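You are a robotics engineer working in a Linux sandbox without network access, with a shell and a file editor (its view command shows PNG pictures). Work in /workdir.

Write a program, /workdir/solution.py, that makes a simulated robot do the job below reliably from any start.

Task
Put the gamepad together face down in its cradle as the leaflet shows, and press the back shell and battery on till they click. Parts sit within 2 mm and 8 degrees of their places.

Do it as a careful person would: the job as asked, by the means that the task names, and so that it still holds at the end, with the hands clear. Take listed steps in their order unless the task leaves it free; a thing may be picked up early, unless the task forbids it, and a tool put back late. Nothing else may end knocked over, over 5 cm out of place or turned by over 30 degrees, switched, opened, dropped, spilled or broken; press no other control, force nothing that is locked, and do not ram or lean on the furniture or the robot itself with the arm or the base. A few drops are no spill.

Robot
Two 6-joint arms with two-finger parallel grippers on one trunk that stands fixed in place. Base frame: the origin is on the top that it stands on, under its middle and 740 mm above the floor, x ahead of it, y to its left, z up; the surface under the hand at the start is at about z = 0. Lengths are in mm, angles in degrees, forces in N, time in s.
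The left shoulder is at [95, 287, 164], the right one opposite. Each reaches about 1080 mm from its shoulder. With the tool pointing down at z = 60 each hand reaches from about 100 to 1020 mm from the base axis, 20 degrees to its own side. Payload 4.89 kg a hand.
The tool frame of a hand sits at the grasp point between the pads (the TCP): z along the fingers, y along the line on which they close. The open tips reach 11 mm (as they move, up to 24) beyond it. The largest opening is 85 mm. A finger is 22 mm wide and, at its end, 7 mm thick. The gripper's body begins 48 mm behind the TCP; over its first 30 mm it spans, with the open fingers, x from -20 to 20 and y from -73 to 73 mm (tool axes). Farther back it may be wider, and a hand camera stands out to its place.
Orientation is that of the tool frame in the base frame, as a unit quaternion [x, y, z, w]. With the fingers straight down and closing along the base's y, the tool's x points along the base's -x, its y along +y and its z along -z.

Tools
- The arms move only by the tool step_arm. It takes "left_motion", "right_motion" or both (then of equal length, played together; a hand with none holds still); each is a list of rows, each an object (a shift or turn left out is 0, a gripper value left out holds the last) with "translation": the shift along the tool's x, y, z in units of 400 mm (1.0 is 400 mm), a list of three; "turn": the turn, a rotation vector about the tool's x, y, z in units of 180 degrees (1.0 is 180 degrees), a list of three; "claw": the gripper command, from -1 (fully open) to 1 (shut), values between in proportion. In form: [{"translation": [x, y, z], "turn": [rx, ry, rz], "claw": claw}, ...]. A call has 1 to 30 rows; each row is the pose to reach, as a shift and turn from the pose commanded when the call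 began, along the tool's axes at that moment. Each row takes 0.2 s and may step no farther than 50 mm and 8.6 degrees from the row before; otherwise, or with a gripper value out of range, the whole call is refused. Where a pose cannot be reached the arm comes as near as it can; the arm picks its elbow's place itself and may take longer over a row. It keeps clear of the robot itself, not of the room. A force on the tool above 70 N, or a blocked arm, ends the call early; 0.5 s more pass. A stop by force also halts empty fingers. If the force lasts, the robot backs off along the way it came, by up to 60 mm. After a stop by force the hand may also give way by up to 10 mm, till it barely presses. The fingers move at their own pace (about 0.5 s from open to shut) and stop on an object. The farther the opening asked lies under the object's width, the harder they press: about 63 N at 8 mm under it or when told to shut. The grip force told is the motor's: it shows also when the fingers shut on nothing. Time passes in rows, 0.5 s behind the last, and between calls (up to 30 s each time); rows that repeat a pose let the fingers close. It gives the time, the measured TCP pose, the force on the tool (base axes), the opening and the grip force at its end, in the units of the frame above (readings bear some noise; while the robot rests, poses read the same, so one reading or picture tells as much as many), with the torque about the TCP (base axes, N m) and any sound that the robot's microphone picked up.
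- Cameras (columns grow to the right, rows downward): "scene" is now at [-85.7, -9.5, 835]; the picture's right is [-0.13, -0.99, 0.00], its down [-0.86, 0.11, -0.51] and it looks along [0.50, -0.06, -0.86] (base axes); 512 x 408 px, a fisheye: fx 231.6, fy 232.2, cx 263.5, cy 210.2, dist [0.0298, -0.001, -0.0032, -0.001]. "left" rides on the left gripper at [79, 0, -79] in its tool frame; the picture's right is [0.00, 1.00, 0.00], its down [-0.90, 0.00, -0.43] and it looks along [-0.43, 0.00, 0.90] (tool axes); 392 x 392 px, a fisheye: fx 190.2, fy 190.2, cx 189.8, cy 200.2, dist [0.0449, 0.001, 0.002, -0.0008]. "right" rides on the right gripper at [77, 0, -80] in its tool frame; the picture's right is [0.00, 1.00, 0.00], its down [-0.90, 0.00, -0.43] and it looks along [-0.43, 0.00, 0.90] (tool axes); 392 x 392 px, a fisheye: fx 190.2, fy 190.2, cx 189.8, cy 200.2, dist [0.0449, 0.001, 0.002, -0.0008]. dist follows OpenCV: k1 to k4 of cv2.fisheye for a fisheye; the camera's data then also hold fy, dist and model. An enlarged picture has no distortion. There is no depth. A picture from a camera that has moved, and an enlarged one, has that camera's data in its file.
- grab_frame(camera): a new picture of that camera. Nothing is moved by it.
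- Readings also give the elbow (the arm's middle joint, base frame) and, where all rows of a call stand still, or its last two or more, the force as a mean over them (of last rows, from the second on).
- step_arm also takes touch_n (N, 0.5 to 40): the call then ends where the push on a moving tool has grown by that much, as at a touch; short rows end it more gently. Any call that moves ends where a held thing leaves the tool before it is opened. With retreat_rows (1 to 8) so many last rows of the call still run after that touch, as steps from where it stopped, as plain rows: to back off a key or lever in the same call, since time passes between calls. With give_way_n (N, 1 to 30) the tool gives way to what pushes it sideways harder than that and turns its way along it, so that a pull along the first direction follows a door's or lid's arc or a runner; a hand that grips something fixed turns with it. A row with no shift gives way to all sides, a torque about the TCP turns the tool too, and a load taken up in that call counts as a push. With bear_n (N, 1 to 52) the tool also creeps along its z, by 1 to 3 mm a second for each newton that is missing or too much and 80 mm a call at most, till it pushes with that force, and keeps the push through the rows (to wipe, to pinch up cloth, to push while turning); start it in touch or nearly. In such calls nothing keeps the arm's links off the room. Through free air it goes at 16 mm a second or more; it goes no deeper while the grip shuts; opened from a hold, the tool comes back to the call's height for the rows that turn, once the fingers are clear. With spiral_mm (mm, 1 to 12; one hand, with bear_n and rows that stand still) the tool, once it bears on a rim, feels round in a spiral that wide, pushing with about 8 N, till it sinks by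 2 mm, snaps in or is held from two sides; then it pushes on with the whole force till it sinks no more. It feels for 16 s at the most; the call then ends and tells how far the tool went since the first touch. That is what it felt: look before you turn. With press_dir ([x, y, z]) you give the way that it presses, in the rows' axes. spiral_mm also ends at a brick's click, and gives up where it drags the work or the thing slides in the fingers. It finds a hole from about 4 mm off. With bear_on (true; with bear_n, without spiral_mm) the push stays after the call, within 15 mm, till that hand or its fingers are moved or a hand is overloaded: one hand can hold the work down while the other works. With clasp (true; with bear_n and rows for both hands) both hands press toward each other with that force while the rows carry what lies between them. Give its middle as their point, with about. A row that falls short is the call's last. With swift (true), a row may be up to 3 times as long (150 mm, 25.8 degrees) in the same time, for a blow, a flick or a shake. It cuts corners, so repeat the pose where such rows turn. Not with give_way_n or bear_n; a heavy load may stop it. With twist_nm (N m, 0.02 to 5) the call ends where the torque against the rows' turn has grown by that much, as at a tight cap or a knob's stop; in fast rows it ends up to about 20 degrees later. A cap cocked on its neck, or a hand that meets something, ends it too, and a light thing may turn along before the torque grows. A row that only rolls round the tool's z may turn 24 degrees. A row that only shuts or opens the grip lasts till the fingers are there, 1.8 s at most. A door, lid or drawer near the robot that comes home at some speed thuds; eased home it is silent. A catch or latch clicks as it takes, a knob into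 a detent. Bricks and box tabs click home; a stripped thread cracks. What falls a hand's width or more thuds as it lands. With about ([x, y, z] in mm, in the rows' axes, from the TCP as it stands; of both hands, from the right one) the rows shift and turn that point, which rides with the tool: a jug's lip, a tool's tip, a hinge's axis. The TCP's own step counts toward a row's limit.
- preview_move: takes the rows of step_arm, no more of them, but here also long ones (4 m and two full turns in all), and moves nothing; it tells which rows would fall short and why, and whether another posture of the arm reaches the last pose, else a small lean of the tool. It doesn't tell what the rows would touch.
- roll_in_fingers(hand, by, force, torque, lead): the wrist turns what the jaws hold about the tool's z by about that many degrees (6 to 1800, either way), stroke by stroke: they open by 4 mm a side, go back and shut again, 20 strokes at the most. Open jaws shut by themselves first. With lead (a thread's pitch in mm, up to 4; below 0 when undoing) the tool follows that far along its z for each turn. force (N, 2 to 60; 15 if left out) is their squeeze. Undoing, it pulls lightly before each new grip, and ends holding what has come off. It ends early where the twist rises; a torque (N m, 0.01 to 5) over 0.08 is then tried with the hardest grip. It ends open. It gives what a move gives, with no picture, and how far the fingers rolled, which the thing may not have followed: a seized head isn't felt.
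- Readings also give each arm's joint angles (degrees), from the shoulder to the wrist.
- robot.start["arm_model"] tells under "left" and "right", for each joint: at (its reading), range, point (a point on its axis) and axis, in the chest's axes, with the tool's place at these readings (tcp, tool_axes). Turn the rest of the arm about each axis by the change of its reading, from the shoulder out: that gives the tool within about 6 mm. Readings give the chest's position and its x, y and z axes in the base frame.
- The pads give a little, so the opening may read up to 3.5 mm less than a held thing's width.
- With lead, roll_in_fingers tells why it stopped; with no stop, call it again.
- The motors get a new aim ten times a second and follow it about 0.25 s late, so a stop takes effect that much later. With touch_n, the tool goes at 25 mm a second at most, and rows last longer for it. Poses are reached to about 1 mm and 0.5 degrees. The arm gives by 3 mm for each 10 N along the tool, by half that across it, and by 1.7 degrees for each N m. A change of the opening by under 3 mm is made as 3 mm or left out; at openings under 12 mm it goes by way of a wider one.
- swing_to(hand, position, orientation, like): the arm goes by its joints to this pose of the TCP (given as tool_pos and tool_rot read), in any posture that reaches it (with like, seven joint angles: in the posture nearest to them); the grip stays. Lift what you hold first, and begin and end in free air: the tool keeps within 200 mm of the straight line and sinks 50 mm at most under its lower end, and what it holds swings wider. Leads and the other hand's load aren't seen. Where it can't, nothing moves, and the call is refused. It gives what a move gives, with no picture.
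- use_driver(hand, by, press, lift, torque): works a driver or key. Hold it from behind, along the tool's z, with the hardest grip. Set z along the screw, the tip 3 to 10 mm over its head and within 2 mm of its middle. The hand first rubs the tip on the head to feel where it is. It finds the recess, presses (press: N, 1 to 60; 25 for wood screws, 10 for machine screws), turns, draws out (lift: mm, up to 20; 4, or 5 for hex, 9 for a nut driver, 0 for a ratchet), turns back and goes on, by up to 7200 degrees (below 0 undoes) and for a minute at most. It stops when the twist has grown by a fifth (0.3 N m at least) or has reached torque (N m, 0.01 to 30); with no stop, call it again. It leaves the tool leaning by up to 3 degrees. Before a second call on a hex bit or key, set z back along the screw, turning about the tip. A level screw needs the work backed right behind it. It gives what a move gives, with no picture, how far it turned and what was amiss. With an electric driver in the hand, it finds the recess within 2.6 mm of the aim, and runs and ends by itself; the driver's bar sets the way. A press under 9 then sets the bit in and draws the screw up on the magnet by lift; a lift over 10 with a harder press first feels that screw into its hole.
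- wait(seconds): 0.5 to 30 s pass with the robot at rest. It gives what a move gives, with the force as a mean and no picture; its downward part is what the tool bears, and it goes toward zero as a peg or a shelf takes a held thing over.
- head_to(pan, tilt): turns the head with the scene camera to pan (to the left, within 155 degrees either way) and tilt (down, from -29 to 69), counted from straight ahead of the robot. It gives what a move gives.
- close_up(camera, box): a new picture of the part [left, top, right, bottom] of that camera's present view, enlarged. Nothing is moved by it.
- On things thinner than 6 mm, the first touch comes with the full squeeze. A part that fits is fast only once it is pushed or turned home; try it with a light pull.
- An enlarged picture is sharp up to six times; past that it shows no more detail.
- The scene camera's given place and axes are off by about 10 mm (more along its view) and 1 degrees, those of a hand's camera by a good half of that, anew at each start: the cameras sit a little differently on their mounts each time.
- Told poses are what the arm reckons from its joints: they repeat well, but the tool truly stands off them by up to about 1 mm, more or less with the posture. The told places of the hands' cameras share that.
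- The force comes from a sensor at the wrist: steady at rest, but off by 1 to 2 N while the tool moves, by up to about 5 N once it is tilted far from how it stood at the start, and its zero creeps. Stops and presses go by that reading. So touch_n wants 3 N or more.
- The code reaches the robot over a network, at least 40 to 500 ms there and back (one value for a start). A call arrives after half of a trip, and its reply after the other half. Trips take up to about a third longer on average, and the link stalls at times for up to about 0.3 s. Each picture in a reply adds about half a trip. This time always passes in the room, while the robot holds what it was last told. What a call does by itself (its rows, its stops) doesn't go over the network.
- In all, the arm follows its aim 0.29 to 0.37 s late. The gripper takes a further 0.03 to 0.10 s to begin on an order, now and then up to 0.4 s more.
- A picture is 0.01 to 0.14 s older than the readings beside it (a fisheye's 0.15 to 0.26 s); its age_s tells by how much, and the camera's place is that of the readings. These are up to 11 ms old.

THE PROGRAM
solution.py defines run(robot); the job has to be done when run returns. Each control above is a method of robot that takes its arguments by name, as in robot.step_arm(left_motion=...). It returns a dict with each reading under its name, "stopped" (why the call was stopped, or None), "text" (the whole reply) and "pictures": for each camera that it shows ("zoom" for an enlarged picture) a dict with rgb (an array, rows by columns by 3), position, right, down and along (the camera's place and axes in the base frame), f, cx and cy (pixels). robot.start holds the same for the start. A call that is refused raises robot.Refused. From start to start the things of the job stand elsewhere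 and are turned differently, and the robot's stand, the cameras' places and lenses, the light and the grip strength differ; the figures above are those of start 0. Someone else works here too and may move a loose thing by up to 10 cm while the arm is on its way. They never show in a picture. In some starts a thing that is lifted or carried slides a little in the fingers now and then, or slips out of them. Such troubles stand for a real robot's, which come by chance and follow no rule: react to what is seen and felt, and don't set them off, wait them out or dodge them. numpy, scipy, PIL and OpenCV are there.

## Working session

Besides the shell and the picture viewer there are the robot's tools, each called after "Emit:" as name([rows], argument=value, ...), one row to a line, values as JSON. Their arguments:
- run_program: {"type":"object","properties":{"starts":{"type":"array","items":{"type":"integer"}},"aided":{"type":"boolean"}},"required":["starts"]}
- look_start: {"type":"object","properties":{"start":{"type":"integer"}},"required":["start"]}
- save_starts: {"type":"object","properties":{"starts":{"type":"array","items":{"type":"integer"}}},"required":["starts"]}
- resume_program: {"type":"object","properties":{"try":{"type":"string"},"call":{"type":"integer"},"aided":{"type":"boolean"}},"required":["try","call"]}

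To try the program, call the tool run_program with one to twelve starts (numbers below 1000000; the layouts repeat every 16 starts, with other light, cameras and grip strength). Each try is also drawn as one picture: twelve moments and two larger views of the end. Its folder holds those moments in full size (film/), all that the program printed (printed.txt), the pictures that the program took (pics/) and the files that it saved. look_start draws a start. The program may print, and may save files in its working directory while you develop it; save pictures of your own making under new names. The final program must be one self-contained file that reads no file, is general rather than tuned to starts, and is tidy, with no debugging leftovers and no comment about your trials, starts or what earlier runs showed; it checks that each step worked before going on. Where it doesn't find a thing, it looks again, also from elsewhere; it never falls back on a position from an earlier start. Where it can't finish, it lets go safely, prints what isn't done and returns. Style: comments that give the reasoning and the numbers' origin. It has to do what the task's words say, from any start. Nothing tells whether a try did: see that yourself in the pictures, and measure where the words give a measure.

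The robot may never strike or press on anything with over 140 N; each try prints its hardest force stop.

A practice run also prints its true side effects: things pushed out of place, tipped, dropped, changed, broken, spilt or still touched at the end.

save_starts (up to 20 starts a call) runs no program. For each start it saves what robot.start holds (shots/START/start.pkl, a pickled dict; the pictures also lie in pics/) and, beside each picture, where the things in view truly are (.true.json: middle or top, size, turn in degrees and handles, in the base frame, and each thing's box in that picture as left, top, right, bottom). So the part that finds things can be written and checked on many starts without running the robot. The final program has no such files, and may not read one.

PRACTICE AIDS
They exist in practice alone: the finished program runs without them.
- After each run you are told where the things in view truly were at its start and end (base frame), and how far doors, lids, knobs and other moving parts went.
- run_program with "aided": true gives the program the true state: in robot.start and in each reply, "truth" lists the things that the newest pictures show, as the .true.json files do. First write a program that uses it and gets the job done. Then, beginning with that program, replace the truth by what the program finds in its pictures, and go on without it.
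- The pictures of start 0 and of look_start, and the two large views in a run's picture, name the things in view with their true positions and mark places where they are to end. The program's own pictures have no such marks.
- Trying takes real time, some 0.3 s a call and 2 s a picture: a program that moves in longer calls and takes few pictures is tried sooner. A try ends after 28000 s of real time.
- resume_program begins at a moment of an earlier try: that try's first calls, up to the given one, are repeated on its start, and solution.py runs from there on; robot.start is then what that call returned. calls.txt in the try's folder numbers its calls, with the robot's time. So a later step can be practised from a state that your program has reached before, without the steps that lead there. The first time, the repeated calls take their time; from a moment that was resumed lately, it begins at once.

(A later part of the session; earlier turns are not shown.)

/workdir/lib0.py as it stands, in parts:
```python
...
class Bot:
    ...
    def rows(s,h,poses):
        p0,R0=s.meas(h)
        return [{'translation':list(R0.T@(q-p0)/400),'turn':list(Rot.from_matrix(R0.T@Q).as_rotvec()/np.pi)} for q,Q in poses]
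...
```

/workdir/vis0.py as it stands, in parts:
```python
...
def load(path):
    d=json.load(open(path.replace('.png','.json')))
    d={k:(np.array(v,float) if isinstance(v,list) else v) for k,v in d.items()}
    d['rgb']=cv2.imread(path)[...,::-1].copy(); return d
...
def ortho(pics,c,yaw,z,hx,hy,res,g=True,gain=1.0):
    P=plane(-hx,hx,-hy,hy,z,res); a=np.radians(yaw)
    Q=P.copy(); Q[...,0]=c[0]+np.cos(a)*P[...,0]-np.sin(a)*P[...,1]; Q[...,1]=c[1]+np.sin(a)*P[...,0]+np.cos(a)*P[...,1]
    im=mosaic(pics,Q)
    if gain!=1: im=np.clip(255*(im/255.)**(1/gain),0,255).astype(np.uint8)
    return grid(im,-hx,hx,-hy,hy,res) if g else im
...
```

View /workdir/v/a.png

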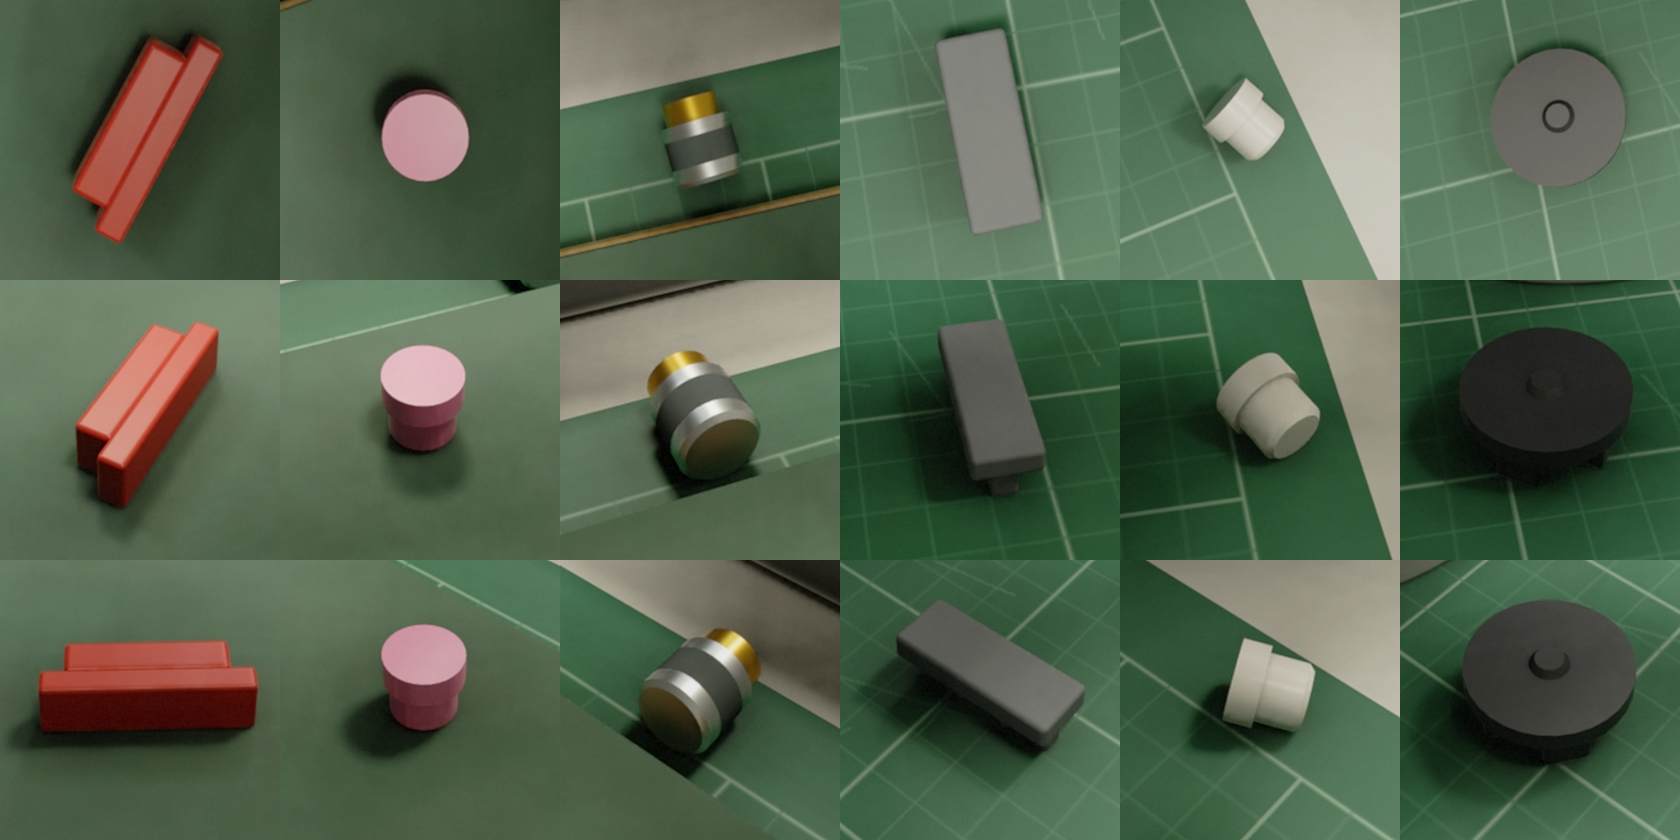

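View /workdir/v/b.png

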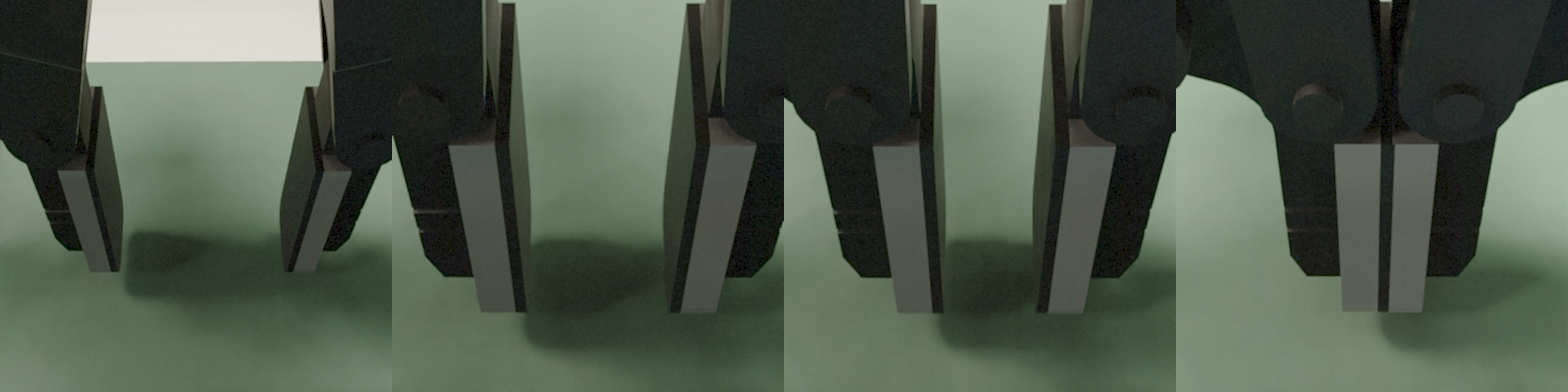

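```bash
cd /workdir
mkdir -p src; cat > src/a_geometry.py <<'E'
import cv2
import numpy as np
from scipy.spatial.transform import Rotation

# ---------------------------------------------------------------------------
# Geometry. Lengths are in mm, angles in degrees, poses are 4x4 matrices.
# ---------------------------------------------------------------------------

X, Y, Z = np.eye(3)


def unit(v):
    v = np.asarray(v, float)
    return v / (np.linalg.norm(v, axis=-1, keepdims=True) + 1e-12)


def rot(axis, degrees=None):
    """Rotation about an axis, or by a rotation vector in degrees."""
    vector = np.asarray(axis, float) if degrees is None else unit(axis) * degrees
    return cv2.Rodrigues(np.radians(vector))[0]


def rotvec(R):
    return np.degrees(Rotation.from_matrix(R).as_rotvec())


def pose(p=(0, 0, 0), R=None):
    T = np.eye(4)
    T[:3, 3] = p
    if R is not None:
        T[:3, :3] = R
    return T


def inv(T):
    return pose(-T[:3, :3].T @ T[:3, 3], T[:3, :3].T)


def apply(T, points):
    return np.asarray(points, float) @ T[:3, :3].T + T[:3, 3]


def shifted(T, by):
    return pose(T[:3, 3] + by, T[:3, :3])


def flat(x, y, z, yaw=0.0):
    return pose((x, y, z), rot(Z, yaw))


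def heading(v):
    return np.degrees(np.arctan2(v[1], v[0]))


def angle_between(a, b):
    return np.degrees(np.arccos(np.clip(unit(a) @ unit(b), -1, 1)))


def tilt_of(T):
    return angle_between(T[:3, 2], Z)


def wrap(degrees, period=360.0):
    return (degrees + period / 2) % period - period / 2


def turn_onto(a, b):
    """The least rotation that takes direction a to direction b."""
    axis = np.cross(a, b)
    if np.linalg.norm(axis) < 1e-9:
        axis = np.cross(a, X if abs(unit(a)[0]) < 0.9 else Y)
    return rot(axis, angle_between(a, b))


def levelled(T):
    return pose(T[:3, 3], turn_onto(T[:3, 2], Z) @ T[:3, :3])


def arc(cx, cy, r, start, end):
    a = np.radians(np.linspace(start, end, max(2, int(abs(end - start) / 10) + 1)))
    return np.stack([cx + r * np.cos(a), cy + r * np.sin(a)], 1)


def circle(cx, cy, r):
    return arc(cx, cy, r, 0, 360)[:-1]


def rectangle(x0, x1, y0, y1, r=0.0):
    if not r:
        return np.array([[x1, y1], [x0, y1], [x0, y0], [x1, y0]], float)
    return np.vstack([arc(x1 - r, y1 - r, r, 0, 90), arc(x0 + r, y1 - r, r, 90, 180),
                      arc(x0 + r, y0 + r, r, 180, 270), arc(x1 - r, y0 + r, r, 270, 360)])


def cross(cx, cy, length, width):
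    a, b = length / 2, width / 2
    arm = np.array([[a, -b], [a, b], [b, b]])
    return np.vstack([arm @ rot(Z, 90 * k)[:2, :2].T for k in range(4)]) + [cx, cy]


def mirrored(half):
    """The whole outline from its half at y > 0, both running counter-clockwise."""
    return np.vstack([half, half[::-1] * [1, -1]])


class Solid:
    """A part's shape as a stack of prisms (outline, z0, z1, holes), with points along its edges.

    Each edge point has a tangent and the normals of the two faces that meet there. From these
    and a voxel copy of the shape follows which of the points a camera sees.
    """

    def __init__(self, prisms, spacing=1.0, voxel=0.25):
        self.prisms = [(np.asarray(p[0], float), p[1], p[2], p[3] if len(p) > 3 else []) for p in prisms]
        self.corners = np.vstack([np.c_[outline, np.full(len(outline), z)]
                                  for outline, z0, z1, _ in self.prisms for z in (z0, z1)])
        self.low, self.high = self.corners.min(0), self.corners.max(0)
        self.middle = (self.low + self.high) / 2
        self.radius = np.linalg.norm(self.corners - self.middle, axis=1).max()
        self.voxel = voxel
        self._fill_voxels()
        edges = []
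        for outline, z0, z1, holes in self.prisms:
            for contour in [outline] + [np.asarray(h, float)[::-1] for h in holes]:
                edges += self._edges_of(contour, z0, z1, spacing)
        self.group = np.concatenate([np.full(len(e[0]), k) for k, e in enumerate(edges)])
        self.points, self.tangents, self.face_a, self.face_b, self.smooth = map(np.concatenate, zip(*edges))
        self.outside = self.points + 1.6 * voxel * unit(self.face_a + self.face_b)
        exposed = ~self.contains(self.outside)
        for name in ('group', 'points', 'tangents', 'face_a', 'face_b', 'smooth', 'outside'):
            setattr(self, name, getattr(self, name)[exposed])

    def _fill_voxels(self):
        self.origin = self.low - 2 * self.voxel
        size = np.ceil((self.high - self.origin) / self.voxel).astype(int) + 3
        self.filled = np.zeros(size, bool)
        heights = self.origin[2] + self.voxel * np.arange(size[2])
        for outline, z0, z1, holes in self.prisms:
            layer = np.zeros(size[:2], np.uint8)
            for value, contour in [(1, outline)] + [(0, h) for h in holes]:
                cells = (np.asarray(contour) - self.origin[:2]) / self.voxel
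                cv2.fillPoly(layer, [np.round(cells[:, ::-1] * 16).astype(np.int32)], value, shift=4)
            self.filled[:, :, (heights >= z0) & (heights <= z1)] |= layer[:, :, None] > 0

    @staticmethod
    def _edges_of(contour, z0, z1, spacing):
        sides = np.roll(contour, -1, 0) - contour
        lengths = np.linalg.norm(sides, axis=1)
        contour, sides, lengths = (a[lengths > 1e-6] for a in (contour, sides, lengths))
        tangents = np.c_[unit(sides), np.zeros(len(sides))]
        normals = np.cross(tangents, Z)
        ends = np.cumsum(lengths)
        count = max(8, int(ends[-1] / spacing))
        along = (np.arange(count) + 0.5) * ends[-1] / count
        k = np.searchsorted(ends, along)
        xy = contour[k] + sides[k] * (1 - (ends[k] - along) / lengths[k])[:, None]
        edges = [(np.c_[xy, np.full(count, z)], tangents[k], normals[k], np.tile(up * Z, (count, 1)),
                  np.zeros(count, bool)) for z, up in ((z1, 1), (z0, -1))]
        # Upright edges: corners, and on round walls the lines that can become the outline.
        rungs = max(1, int((z1 - z0) / spacing))
        heights = z0 + (np.arange(rungs) + 0.5) * (z1 - z0) / rungs
        before = np.roll(normals, 1, 0)
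        k = np.repeat(np.arange(len(contour)), rungs)
        smooth = (normals * before).sum(1) > np.cos(np.radians(35))
        edges.append((np.c_[contour[k], np.tile(heights, len(contour))], np.tile(Z, (len(k), 1)),
                      normals[k], before[k], smooth[k]))
        return edges

    def contains(self, points):
        cells = np.round((points - self.origin) / self.voxel).astype(np.int32)
        np.clip(cells, 0, np.array(self.filled.shape) - 1, out=cells)
        return self.filled[cells[..., 0], cells[..., 1], cells[..., 2]]

    def hides(self, points, eye):
        """Whether this solid lies between each point and the eye (both in its own frame)."""
        rays = unit(eye - points)
        with np.errstate(divide='ignore', invalid='ignore'):
            a, b = (self.low - points) / rays, (self.high - points) / rays
        near = np.maximum(np.nanmax(np.minimum(a, b), axis=1), 0)
        far = np.nanmin(np.maximum(a, b), axis=1)
        through = np.nonzero(far > near)[0]
        hidden = np.zeros(len(points), bool)
        if len(through):
            steps = near[through, None] + np.linspace(0, 1, 32) * (far - near)[through, None]
            hidden[through] = self.contains(points[through, None] + steps[..., None] * rays[through, None]).any(1)
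        return hidden

    def seen_from(self, eye):
        """Indices of the edge points seen from the eye, and which of them lie on an outline."""
        rays = eye - self.points
        front_a, front_b = (rays * self.face_a).sum(1) > 0, (rays * self.face_b).sum(1) > 0
        outline = front_a != front_b
        k = np.nonzero(outline | (front_a & ~self.smooth))[0]
        k = k[~self.hides(self.outside[k], eye)]
        return k, outline[k]
E
cat > src/c_vision.py <<'E'


# ---------------------------------------------------------------------------
# Pictures, and fitting a shape's edges to them
# ---------------------------------------------------------------------------

class Picture:
    """A picture with its camera's pose (x right, y down, z along the view)."""

    def __init__(self, data, camera):
        self.rgb = np.ascontiguousarray(data['rgb'])
        self.camera = camera
        self.f = np.array([data['f'], data.get('fy', data['f'])], float)
        self.centre = np.array([data['cx'], data['cy']], float)
        self.dist = np.asarray(data['dist'], float) if data.get('model') == 'fisheye' else None
        self.tool, self.opening = None, None
        self._smooth = None

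    @property
    def eye(self):
        return self.camera[:3, 3]

    @property
    def smooth(self):
        if self._smooth is None:
            # The square root lifts dark edges, as on the black parts, without much lifting the grain.
            self._smooth = cv2.GaussianBlur(20 * np.sqrt(self.rgb.astype(np.float32) + 12), (0, 0), 0.8)
        return self._smooth

    def project(self, points):
        d = (np.asarray(points, float) - self.eye) @ self.camera[:3, :3]
        if self.dist is None:
            return self.centre + self.f * d[..., :2] / np.maximum(d[..., 2:], 1e-3)
        r = np.linalg.norm(d[..., :2], axis=-1, keepdims=True) + 1e-9
        theta = np.arctan2(r, d[..., 2:])
        bent = theta * np.polyval(np.r_[self.dist[::-1], 1], theta ** 2)
        return self.centre + self.f * d[..., :2] * bent / r

    def px_per_mm(self, point):
        return self.f[0] / max((point - self.eye) @ self.camera[:3, 2], 1.0)

    def inside(self, pixels, margin=2.0):
        height, width = self.rgb.shape[:2]
        return ((pixels >= margin) & (pixels <= np.array([width, height]) - 1 - margin)).all(-1)

    def behind_hand(self, points):
        """Whether the hand that carries the camera hides these points."""
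        if self.tool is None:
            return np.zeros(np.shape(points)[:-1], bool)
        to_tool = inv(self.tool)
        eye = apply(to_tool, self.eye)
        rays = apply(to_tool, points) - eye
        rays[rays == 0] = 1e-9
        hidden = np.zeros(rays.shape[:-1], bool)
        for low, high in hand_boxes(self.opening):
            a, b = (low - eye) / rays, (high - eye) / rays
            enter, leave = np.minimum(a, b).max(-1), np.maximum(a, b).min(-1)
            hidden |= (enter < leave) & (enter < 1) & (leave > 0)
        return hidden


def sample(image, pixels):
    pixels = np.asarray(pixels, np.float32)
    return cv2.remap(image, pixels[..., 0], pixels[..., 1], cv2.INTER_LINEAR, borderMode=cv2.BORDER_REPLICATE)


class Edges:
    """The edge points of a solid that one picture shows, and the picture's edges next to them."""

    def __init__(self, picture, solid, T, others=(), keep=None):
        self.picture = picture
        k, outline = solid.seen_from(apply(inv(T), picture.eye))
        world = apply(T, solid.points[k])
        shown = picture.inside(picture.project(world), 3) & ~picture.behind_hand(apply(T, solid.outside[k]))
        for other, place in others:
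            shown &= ~other.hides(apply(inv(place) @ T, solid.outside[k]), apply(inv(place), picture.eye))
        if keep is not None:
            shown &= keep[k]
        self.index, self.outline = k[shown], outline[shown]
        self.points, self.tangents = solid.points[self.index], solid.tangents[self.index]
        self.scale = picture.px_per_mm(apply(T, solid.middle))

    def __len__(self):
        return len(self.points)

    def in_picture(self, T):
        """The points' pixels, and the edges' unit tangents and normals there."""
        pixels = self.picture.project(apply(T, self.points))
        along = unit(self.picture.project(apply(T, self.points + 0.3 * self.tangents)) - pixels)
        return pixels, along, along[:, ::-1] * [1, -1]

    def match(self, T, reach):
        """Finds for each point the picture's edge within reach (mm): strong and near ones win."""
        pixels, along, self.normals = self.in_picture(T)
        span = max(reach * self.scale, 2.0)
        offsets = np.arange(-np.ceil(span) - 2, np.ceil(span) + 3)
        line = pixels[:, None] + offsets[None, :, None] * self.normals[:, None]
        a, b, c = (sample(self.picture.smooth, line + s * along[:, None]) for s in (-1.5, 0, 1.5))
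        profile = (a + b + c) / 3
        step = np.linalg.norm(profile[:, 2:] - profile[:, :-2], axis=2)
        # An edge that crosses ours, like a line of the mat, also changes along it.
        crossing = np.linalg.norm(c - a, axis=2)[:, 1:-1] / 1.5
        left, mid, right = step[:, :-2], step[:, 1:-1], step[:, 2:]
        peak = (mid >= left) & (mid > right) & (mid > 1.5 * crossing[:, 1:-1]) & (mid > EDGE_FLOOR)
        strength = mid / (mid + 4 * EDGE_FLOOR)
        best = (peak * strength * np.exp(-(offsets[2:-2] / span) ** 2)).argmax(1)
        row = np.arange(len(best))
        left, mid, right = left[row, best], mid[row, best], right[row, best]
        fine = np.clip(0.5 * (left - right) / np.minimum(left - 2 * mid + right, -1e-6), -0.5, 0.5)
        self.found = pixels + (offsets[2:-2][best] + fine)[:, None] * self.normals
        self.weights = (peak * strength)[row, best] * np.where(self.outline, 1.0, 0.5)

    def misses(self, T):
        """How far (mm) each point lies off the edge that was found for it."""
        return ((self.picture.project(apply(T, self.points)) - self.found) * self.normals).sum(1) / self.scale


EDGE_FLOOR = 5.0          # colour step over two pixels that stands clear of the cameras' grain
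FREE = np.eye(6)          # ways a pose may change in a fit: shifts, then turns, in base axes
LYING = FREE[:, [0, 1, 5]]
UPRIGHT = FREE[:, [0, 1, 2, 5]]


def nudged(T, pivot, change):
    R = rot(change[3:])
    return pose(pivot + change[:3] + R @ (T[:3, 3] - pivot), R @ T[:3, :3])


def robust_step(residuals, jacobian, weights, reach, damping=1e-3):
    """A Gauss-Newton step that ignores points far off the rest (Cauchy weights)."""
    step = np.zeros(jacobian.shape[1])
    for _ in range(4):
        w = weights / (1 + ((residuals + jacobian @ step) / (0.3 * reach)) ** 2)
        weighted = jacobian.T * w
        step = -np.linalg.solve(weighted @ jacobian + damping * np.eye(len(step)), weighted @ residuals)
    return step


class Fit:
    """A fitted pose, and how well the pictures bear it out (0 to 1)."""

    def __init__(self, T, support, count):
        self.T, self.support, self.count = T, support, count


def fit_pose(pictures, solid, T, ways=FREE, reaches=(2.5, 1.5, 1.0, 0.6, 0.4), others=(), keep=None):
    """Moves the solid from pose T until its edges lie on the pictures' edges."""
    seen_at = None
    for reach in reaches:
        if seen_at is None or np.abs(apply(T, solid.corners) - apply(seen_at, solid.corners)).max() > 0.7:
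            views = [v for v in (Edges(p, solid, T, others, keep) for p in pictures) if len(v) >= 5]
            seen_at = T
        if not views:
            return Fit(T, 0.0, 0)
        if not ways.shape[1]:
            break
        for view in views:
            view.match(T, reach)
        pivot = apply(T, solid.middle)
        here, *moved = (np.concatenate([v.misses(nudged(T, pivot, 0.01 * way)) for v in views])
                        for way in [np.zeros(6)] + list(ways.T))
        jacobian = (np.array(moved) - here).T / 0.01
        step = robust_step(here, jacobian, np.concatenate([v.weights for v in views]), reach, 0.02)
        T = nudged(T, pivot, ways @ step)
    support, total = 0.0, 0.0
    for view in views:
        view.match(T, 0.5)
        tolerance = max(0.3, 1.0 / view.scale)
        support += (view.weights * np.exp(-(view.misses(T) / tolerance) ** 2)).sum()
        total += np.where(view.outline, 1.0, 0.5).sum()
    return Fit(T, support / total, total)
E
cat > src/b_parts.py <<'E'


def tip_depth(opening):
    """How far the finger tips reach beyond the TCP: they swing on links 57 mm long."""
    return np.sqrt(57.15 ** 2 - (opening / 2 - 5.3) ** 2) - 32.3


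def hand_boxes(opening):
    """Boxes (low, high corner in tool axes) round the pads, the links behind them and the body."""
    tip, half = tip_depth(opening), opening / 2
    boxes = [(np.array([-20, -73, -200]), np.array([20, 73, -46]))]
    for low, high in (((-11.6, half - 0.4, tip - 39), (11.6, half + 8, tip + 0.6)),
                      ((-8, half + 7, tip - 39), (8, half + 16, tip - 5)),
                      ((-19, min(half + 2, 12), -60), (19, half + 30, tip - 33))):
        boxes += [(np.array(low), np.array(high)),
                  (np.array([low[0], -high[1], low[2]]), np.array([high[0], -low[1], high[2]]))]
    return boxes


def shell_outline(grow=0.0):
    half = np.vstack([arc(23, 59.5, 16 + grow, 0, 90), [[-10, 75.5 + grow]], arc(-15, 52, 24 + grow, 80, 250),
                      arc(-26.3, 21, 9 - grow, 70, 0)])
    return mirrored(half)


def face_shell():
    holes = [circle(6 + dx, 47.5 + dy, 6) for dx, dy in ((12.5, 0), (-12.5, 0), (0, 12.5), (0, -12.5))]
    home = [circle(18, 0, 6), rectangle(-5.7, -0.3, 3.6, 14.4), rectangle(-5.7, -0.3, -14.4, -3.6)]
    plus = [cross(6, -47.5, 24.7, 8.7)]
    prisms = [(shell_outline(), 0, 2, holes + home + plus),
              (circle(6, 47.5, 21), 2, 5.5, holes), (rectangle(-12, 28, -19, 19), 2, 5.5, home),
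              (circle(6, -47.5, 17), 2, 5.5, plus)]
    outer, inner = shell_outline(), shell_outline(-2)
    prisms += [(np.vstack([[[39, 54.5]], outer, [[39, -54.5], [37, -54.5]], inner[::-1], [[37, 54.5]]]), 2, 12),
               (rectangle(37, 39, -25, 25), 2, 12),
               (rectangle(35, 36.5, -5, 5), 2, 17), (rectangle(-14.8, -13.3, -5, 5), 2, 17)]
    for s in (1, -1):
        prisms += [(circle(-26, 52 * s, 9.3), 2, 9, [circle(-26, 52 * s, 8)]),
                   (circle(18, 15 * s, 3.5), 5.5, 15), (circle(18, 15 * s, 1.8), 15, 20),
                   (rectangle(29.2, 30.8, 39.5 * s - 10, 39.5 * s + 10), 2, 8),
                   (rectangle(9, 19, 72.3 * s - 0.75, 72.3 * s + 0.75), 2, 17)]
        prisms += [(circle(6 + dx, 47.5 * s + dy, 1.7), 2, 15) for dx in (14.3, -14.3) for dy in (14.3, -14.3)]
    return Solid(prisms, 1.5, 0.4)
E
cat > dev.py <<'E'
import pickle,glob,time
import numpy as np
np.set_printoptions(precision=2,suppress=True,linewidth=170)
for f in sorted(glob.glob('/workdir/src/[a-y]_*.py')): exec(compile(open(f).read(),f,'exec'))
def P(d):
    p=Picture(d,pose(d['position'],np.stack([d['right'],d['down'],d['along']],1)))
    if 'tool' in d: p.tool=pose(*d['tool']); p.opening=d.get('w',85)
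    return p
def draw(p,items,s=2,g=1.0,crop=None,others=()):
    im=cv2.resize((255*(p.rgb/255.)**(1/g)).astype(np.uint8),None,fx=s,fy=s,interpolation=cv2.INTER_CUBIC)
    for solid,T in items:
        e=Edges(p,solid,T,others)
        if not len(e): continue
        for q,o in zip(p.project(apply(T,e.points)),e.outline):
            cv2.circle(im,tuple(np.round(((q+.5)*s-.5)*8).astype(int)),8,(255,0,0) if o else (0,128,255),-1,cv2.LINE_AA,3)
    if crop: c=int(crop*s); im=im[c:-c,c:-c]
    return im[::-1,::-1]
def save(n,im): cv2.imwrite('/workdir/v/'+n+'.png',np.ascontiguousarray(im[...,::-1]))
def tile(ims,n):
    h=max(i.shape[0] for i in ims); w=max(i.shape[1] for i in ims)
    ims=[np.pad(i,((0,h-i.shape[0]),(0,w-i.shape[1]),(0,0))) for i in ims]; ims+=[ims[0]*0]*(-len(ims)%n)
    return np.vstack([np.hstack(ims[i:i+n]) for i in range(0,len(ims),n)])
def show(T): return '%s yaw %.1f tilt %.1f'%(T[:3,3],heading(T[:3,0]),tilt_of(T))
def dims(pics,solid,Ts,reaches=(1.5,1,.6,.4),groups=None,minn=12):
    """per edge group: shift (dx,dy,dz) and growth"""
    import copy
    if not isinstance(Ts,list): Ts=[Ts]*len(pics)
    for g in np.unique(solid.group):
        if g%3==2 or (groups and g not in groups): continue
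        V=[(Edges(p,solid,T,keep=solid.group==g),T) for p,T in zip(pics,Ts)]; V=[(v,T) for v,T in V if len(v)>2]
        if sum(len(v) for v,_ in V)<minn: continue
        x=np.zeros(4)
        def setp(x):
            for v,T in V: v.points=solid.points[v.index]+x[:3]+x[3]*solid.face_a[v.index]
        def mis(x): setp(x); return np.concatenate([v.misses(T) for v,T in V])
        for r in reaches:
            setp(x)
            for v,T in V: v.match(T,r)
            h=mis(x); J=np.array([mis(x+.01*e)-h for e in np.eye(4)]).T/.01; w=np.concatenate([v.weights for v,_ in V])
            x=x+robust_step(h,J,w,r,0.05)
        h=mis(x); q=solid.points[solid.group==g]
        print('g%d %s c=%s z=%.1f size=%s n=%d -> d=%s grow=%.2f sup=%.2f'%(g,'top' if g%3==0 else 'bot',((q.max(0)+q.min(0))/2)[:2].round(1),q[0,2],np.ptp(q,axis=0)[:2].round(1),len(h),x[:3],x[3],(w*np.exp(-(h/.2)**2)).mean()))
E
python3 - <<'E'
from dev import *
C=pickle.load(open('C6.pkl','rb'))
pics=[P(d) for d in C['face']]
t=time.time(); S=face_shell(); print(time.time()-t,len(S.points))
Ts=[]
for i in range(0,12,3):
    t=time.time(); f=fit_pose(pics[i:i+3],S,flat(401,214,16,10),LYING); print(show(f.T),f.support,time.time()-t); Ts+=[f.T]*3
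dims(pics,S,Ts,minn=25)
save('a',tile([draw(pics[i],[(S,Ts[i])],1.5) for i in (3,4,5,6,7,8)],3))
E
```

```text
0.3258047103881836 8086
[400.64 214.46  16.  ] yaw 10.5 tilt 0.0 0.32927112220532334 0.26975154876708984
[399.82 214.28  16.  ] yaw 10.0 tilt 0.0 0.22080126527059735 0.19387507438659668
[400.67 214.2   16.  ] yaw 10.5 tilt 0.0 0.2911755557526258 0.20468735694885254
[400.66 214.36  16.  ] yaw 10.4 tilt 0.0 0.2805658628487511 0.20749664306640625
g0 top c=[ 0. -0.] z=2.0 size=[ 78.  151.9] n=816 -> d=[-0.17  0.06  1.17] grow=0.31 sup=0.25
g1 bot c=[ 0. -0.] z=0.0 size=[ 78.  151.9] n=598 -> d=[ 0.12 -0.39  0.95] grow=-0.16 sup=0.45
g3 top c=[18.5 47.5] z=2.0 size=[11.9 11.9] n=106 -> d=[-0.29  0.33 -0.38] grow=0.42 sup=0.22
g4 bot c=[18.5 47.5] z=0.0 size=[11.9 11.9] n=77 -> d=[-0.11  0.21  0.9 ] grow=-0.05 sup=0.44
g6 top c=[-6.5 47.5] z=2.0 size=[11.9 11.9] n=101 -> d=[-0.07  0.22 -0.09] grow=0.39 sup=0.18
g7 bot c=[-6.5 47.5] z=0.0 size=[11.9 11.9] n=76 -> d=[0.17 0.27 0.59] grow=-0.21 sup=0.34
g9 top c=[ 6. 60.] z=2.0 size=[11.9 11.9] n=82 -> d=[-0.12  0.31 -0.56] grow=0.36 sup=0.18
g10 bot c=[ 6. 60.] z=0.0 size=[11.9 11.9] n=66 -> d=[-0.02  0.22  0.8 ] grow=0.00 sup=0.40
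g12 top c=[ 6. 35.] z=2.0 size=[11.9 11.9] n=126 -> d=[-0.18  0.29 -0.27] grow=0.39 sup=0.23
g13 bot c=[ 6. 35.] z=0.0 size=[11.9 11.9] n=90 -> d=[0.01 0.23 1.01] grow=-0.02 sup=0.49
g15 top c=[18. -0.] z=2.0 size=[11.9 11.9] n=111 -> d=[-0.28 -0.24 -0.06] grow=0.20 sup=0.26
g16 bot c=[18. -0.] z=0.0 size=[11.9 11.9] n=83 -> d=[-0.09 -0.18  1.4 ] grow=-0.06 sup=0.53
g18 top c=[-3.  9.] z=2.0 size=[ 5.4 10.8] n=107 -> d=[-0.33 -0.58  0.59] grow=0.47 sup=0.27
g19 bot c=[-3.  9.] z=0.0 size=[ 5.4 10.8] n=79 -> d=[0.01 0.09 0.2 ] grow=0.01 sup=0.50
g21 top c=[-3. -9.] z=2.0 size=[ 5.4 10.8] n=110 -> d=[-0.31 -0.46  0.73] grow=0.41 sup=0.26
g22 bot c=[-3. -9.] z=0.0 size=[ 5.4 10.8] n=80 -> d=[ 0.03 -0.    0.75] grow=0.06 sup=0.44
g24 top c=[  6.  -47.5] z=2.0 size=[24.7 24.7] n=297 -> d=[-0.1  -0.49  0.62] grow=0.51 sup=0.29
g25 bot c=[  6.  -47.5] z=0.0 size=[24.7 24.7] n=192 -> d=[ 0.09 -0.33  1.32] grow=0.05 sup=0.50
g27 top c=[ 6.  47.5] z=5.5 size=[41.9 41.9] n=527 -> d=[0.04 0.21 0.39] grow=-0.02 sup=0.28
g30 top c=[18.5 47.5] z=5.5 size=[11.9 11.9] n=180 -> d=[-0.01  0.21  0.39] grow=0.01 sup=0.49
g31 bot c=[18.5 47.5] z=2.0 size=[11.9 11.9] n=89 -> d=[-0.12  0.2  -1.05] grow=-0.03 sup=0.38
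g33 top c=[-6.5 47.5] z=5.5 size=[11.9 11.9] n=173 -> d=[0.09 0.2  0.35] grow=-0.00 sup=0.48
g34 bot c=[-6.5 47.5] z=2.0 size=[11.9 11.9] n=85 -> d=[ 0.07  0.24 -0.86] grow=0.01 sup=0.31
g36 top c=[ 6. 60.] z=5.5 size=[11.9 11.9] n=150 -> d=[0.03 0.2  0.3 ] grow=0.02 sup=0.42
g37 bot c=[ 6. 60.] z=2.0 size=[11.9 11.9] n=72 -> d=[-0.02  0.22 -1.18] grow=0.01 sup=0.37
g39 top c=[ 6. 35.] z=5.5 size=[11.9 11.9] n=198 -> d=[0.05 0.24 0.56] grow=0.02 sup=0.48
g40 bot c=[ 6. 35.] z=2.0 size=[11.9 11.9] n=100 -> d=[ 0.01  0.23 -0.98] grow=-0.02 sup=0.44
g42 top c=[8. 0.] z=5.5 size=[40. 38.] n=690 -> d=[-0.02 -0.13  0.46] grow=-0.07 sup=0.32
g45 top c=[18. -0.] z=5.5 size=[11.9 11.9] n=155 -> d=[-0.07 -0.11  0.88] grow=0.03 sup=0.51
g46 bot c=[18. -0.] z=2.0 size=[11.9 11.9] n=93 -> d=[-0.09 -0.18 -0.58] grow=-0.05 sup=0.49
g48 top c=[-3.  9.] z=5.5 size=[ 5.4 10.8] n=173 -> d=[ 0.06 -0.23  0.75] grow=0.10 sup=0.41
g49 bot c=[-3.  9.] z=2.0 size=[ 5.4 10.8] n=90 -> d=[ 0.06  0.   -0.79] grow=0.09 sup=0.52
g51 top c=[-3. -9.] z=5.5 size=[ 5.4 10.8] n=174 -> d=[ 0.05 -0.06  0.65] grow=0.09 sup=0.36
g52 bot c=[-3. -9.] z=2.0 size=[ 5.4 10.8] n=92 -> d=[-0.   -0.23 -0.46] grow=0.13 sup=0.46
g54 top c=[  6.  -47.5] z=5.5 size=[33.9 33.9] n=421 -> d=[-0.03 -0.42  0.71] grow=-0.02 sup=0.26
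g57 top c=[  6.  -47.5] z=5.5 size=[24.7 24.7] n=416 -> d=[-0.01 -0.38  0.73] grow=0.01 sup=0.42
g58 bot c=[  6.  -47.5] z=2.0 size=[24.7 24.7] n=201 -> d=[ 0.08 -0.32 -0.72] grow=0.04 sup=0.47
g60 top c=[0. 0.] z=12.0 size=[ 78.  151.9] n=2261 -> d=[ 0.25 -0.12 -1.12] grow=0.03 sup=0.23
g61 bot c=[0. 0.] z=2.0 size=[ 78.  151.9] n=468 -> d=[ 0.16 -0.34 -0.93] grow=-0.08 sup=0.37
g63 top c=[38.  0.] z=12.0 size=[ 2. 50.] n=402 -> d=[-0.04  0.52 -1.13] grow=-0.04 sup=0.39
g64 bot c=[39.   0.1] z=2.0 size=[ 0.  48.2] n=57 -> d=[ 0.02  0.   -0.  ] grow=0.02 sup=0.76
g66 top c=[35.8  0. ] z=17.0 size=[ 1.5 10. ] n=75 -> d=[ 0.11 -0.   -1.94] grow=-0.34 sup=0.30
g69 top c=[-14.   0.] z=17.0 size=[ 1.5 10. ] n=101 -> d=[-0.41 -1.06  1.18] grow=-0.73 sup=0.37
g72 top c=[-26.  52.] z=9.0 size=[18.5 18.6] n=219 -> d=[-0.4   0.4  -0.37] grow=0.09 sup=0.27
g75 top c=[-26.  52.] z=9.0 size=[15.9 15.9] n=190 -> d=[-0.33  0.62 -0.47] grow=-0.05 sup=0.27
g78 top c=[18. 15.] z=15.0 size=[6.8 7. ] n=98 -> d=[-0.53 -0.3   0.26] grow=-0.57 sup=0.11
g81 top c=[18. 15.] z=20.0 size=[3.3 3.3] n=64 -> d=[-0.97 -0.17  0.44] grow=-0.05 sup=0.17
g84 top c=[30.  39.5] z=8.0 size=[ 1.6 20. ] n=221 -> d=[-1.11  0.12  0.5 ] grow=-0.79 sup=0.41
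g87 top c=[14.  72.3] z=17.0 size=[10.   1.5] n=60 -> d=[-1.11  0.89 -3.83] grow=0.41 sup=0.21
g90 top c=[20.3 61.8] z=15.0 size=[3.1 3.1] n=32 -> d=[-0.11  0.23  0.08] grow=-0.68 sup=0.31
g93 top c=[20.3 33.2] z=15.0 size=[3.1 3.1] n=64 -> d=[-0.49  0.08  1.26] grow=-0.48 sup=0.22
g96 top c=[-8.3 61.8] z=15.0 size=[3.1 3.1] n=40 -> d=[0.15 0.15 0.18] grow=-0.69 sup=0.25
g99 top c=[-8.3 33.2] z=15.0 size=[3.1 3.1] n=64 -> d=[0.25 0.4  0.67] grow=-0.66 sup=0.25
g102 top c=[-26. -52.] z=9.0 size=[18.5 18.6] n=201 -> d=[-0.75 -0.31  0.64] grow=-0.52 sup=0.26
g105 top c=[-26. -52.] z=9.0 size=[15.9 15.9] n=176 -> d=[-0.41 -0.84 -0.19] grow=-0.10 sup=0.28
g108 top c=[ 18. -15.] z=15.0 size=[6.8 7. ] n=98 -> d=[-0.39 -0.11  0.53] grow=-0.61 sup=0.09
g111 top c=[ 18. -15.] z=20.0 size=[3.3 3.3] n=68 -> d=[-1.03 -0.3   1.75] grow=-0.69 sup=0.22
g114 top c=[ 30.  -39.5] z=8.0 size=[ 1.6 20. ] n=206 -> d=[-0.29 -0.15 -0.01] grow=-0.03 sup=0.28
g117 top c=[ 14.  -72.3] z=17.0 size=[10.   1.5] n=60 -> d=[ 0.   -0.44 -1.36] grow=0.55 sup=0.28
g120 top c=[ 20.3 -33.2] z=15.0 size=[3.1 3.1] n=64 -> d=[ 0.01 -0.48  0.9 ] grow=-0.64 sup=0.25
g123 top c=[ 20.3 -61.8] z=15.0 size=[3.1 3.1] n=32 -> d=[-0.21 -0.11  0.88] grow=-0.65 sup=0.17
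g126 top c=[ -8.3 -33.2] z=15.0 size=[3.1 3.1] n=64 -> d=[ 0.25 -0.47  0.45] grow=-0.72 sup=0.17
g129 top c=[ -8.3 -61.8] z=15.0 size=[3.1 3.1] n=39 -> d=[ 0.15 -0.12  1.19] grow=-0.41 sup=0.21
```

View /workdir/v/a.png

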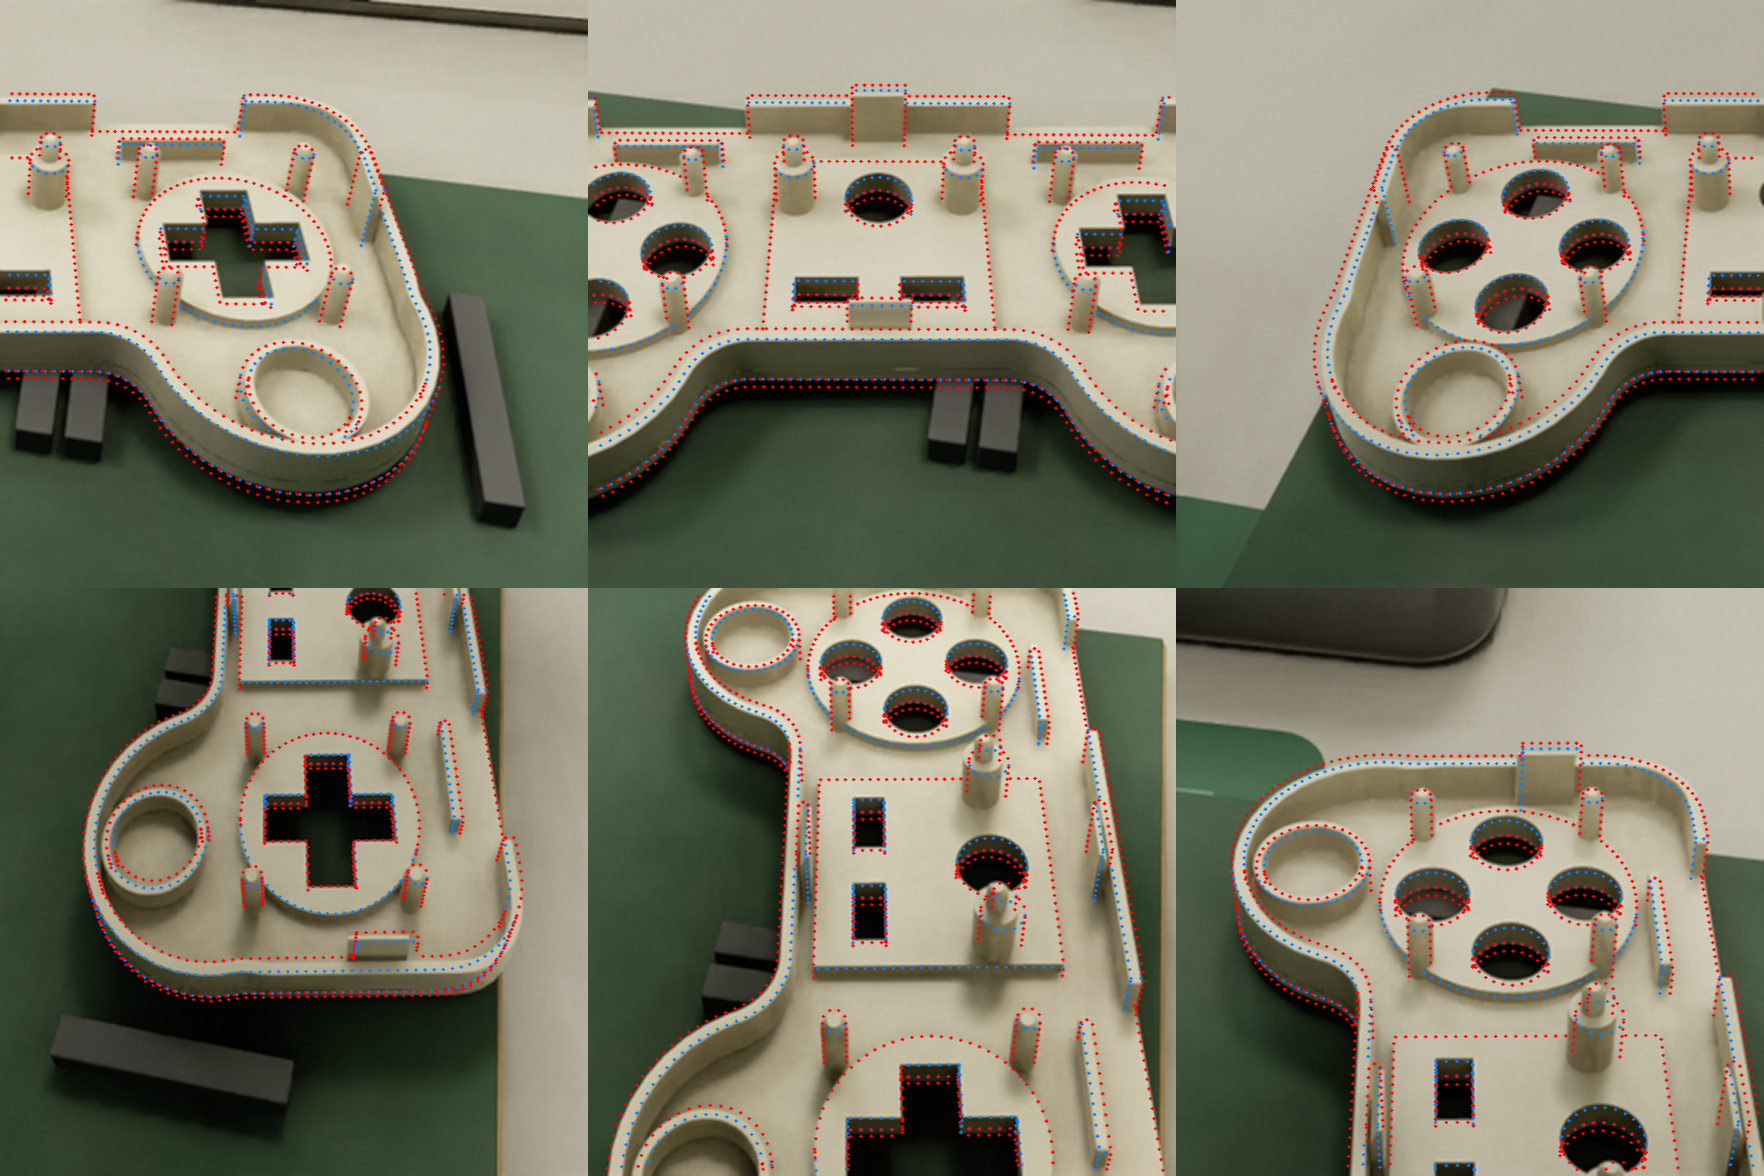

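```bash
cd /workdir; python3 - <<'E'
s=open('src/a_geometry.py').read()
s=s.replace("""        exposed = ~self.contains(self.outside)
""","""        # Where two prisms meet flush or in a hollow corner, there is no edge to be seen.
        aside = 1.3 * voxel * (self.face_a - self.face_b) * ~self.smooth[:, None]
        exposed = ~(self.contains(self.outside) | self.contains(self.points + aside)
                    & aside.any(1) | self.contains(self.points - aside) & aside.any(1))
""")
open('src/a_geometry.py','w').write(s)
E
python3 - <<'E'
import pickle
from vis0 import *
C=pickle.load(open('C6.pkl','rb')); D=pickle.load(open('C7.pkl','rb'))
a=ortho(C['cradle'][:2],[255,-10],0,29,58,96,0.2); b=ortho(C['back'][:2],[395,-210],0,25,44,96,0.2)
c=ortho(C['pads'][:1],[228,-145],0,21.3,24,24,0.1); d=ortho(D['key'][:1],[242,193],132,20,24,24,0.1)
c=np.vstack([c,d]); c=np.pad(c,((0,60),(0,0),(0,0)))
save('a',np.hstack([np.vstack([a,b]),c]))
E
```

```text
(no output)
```

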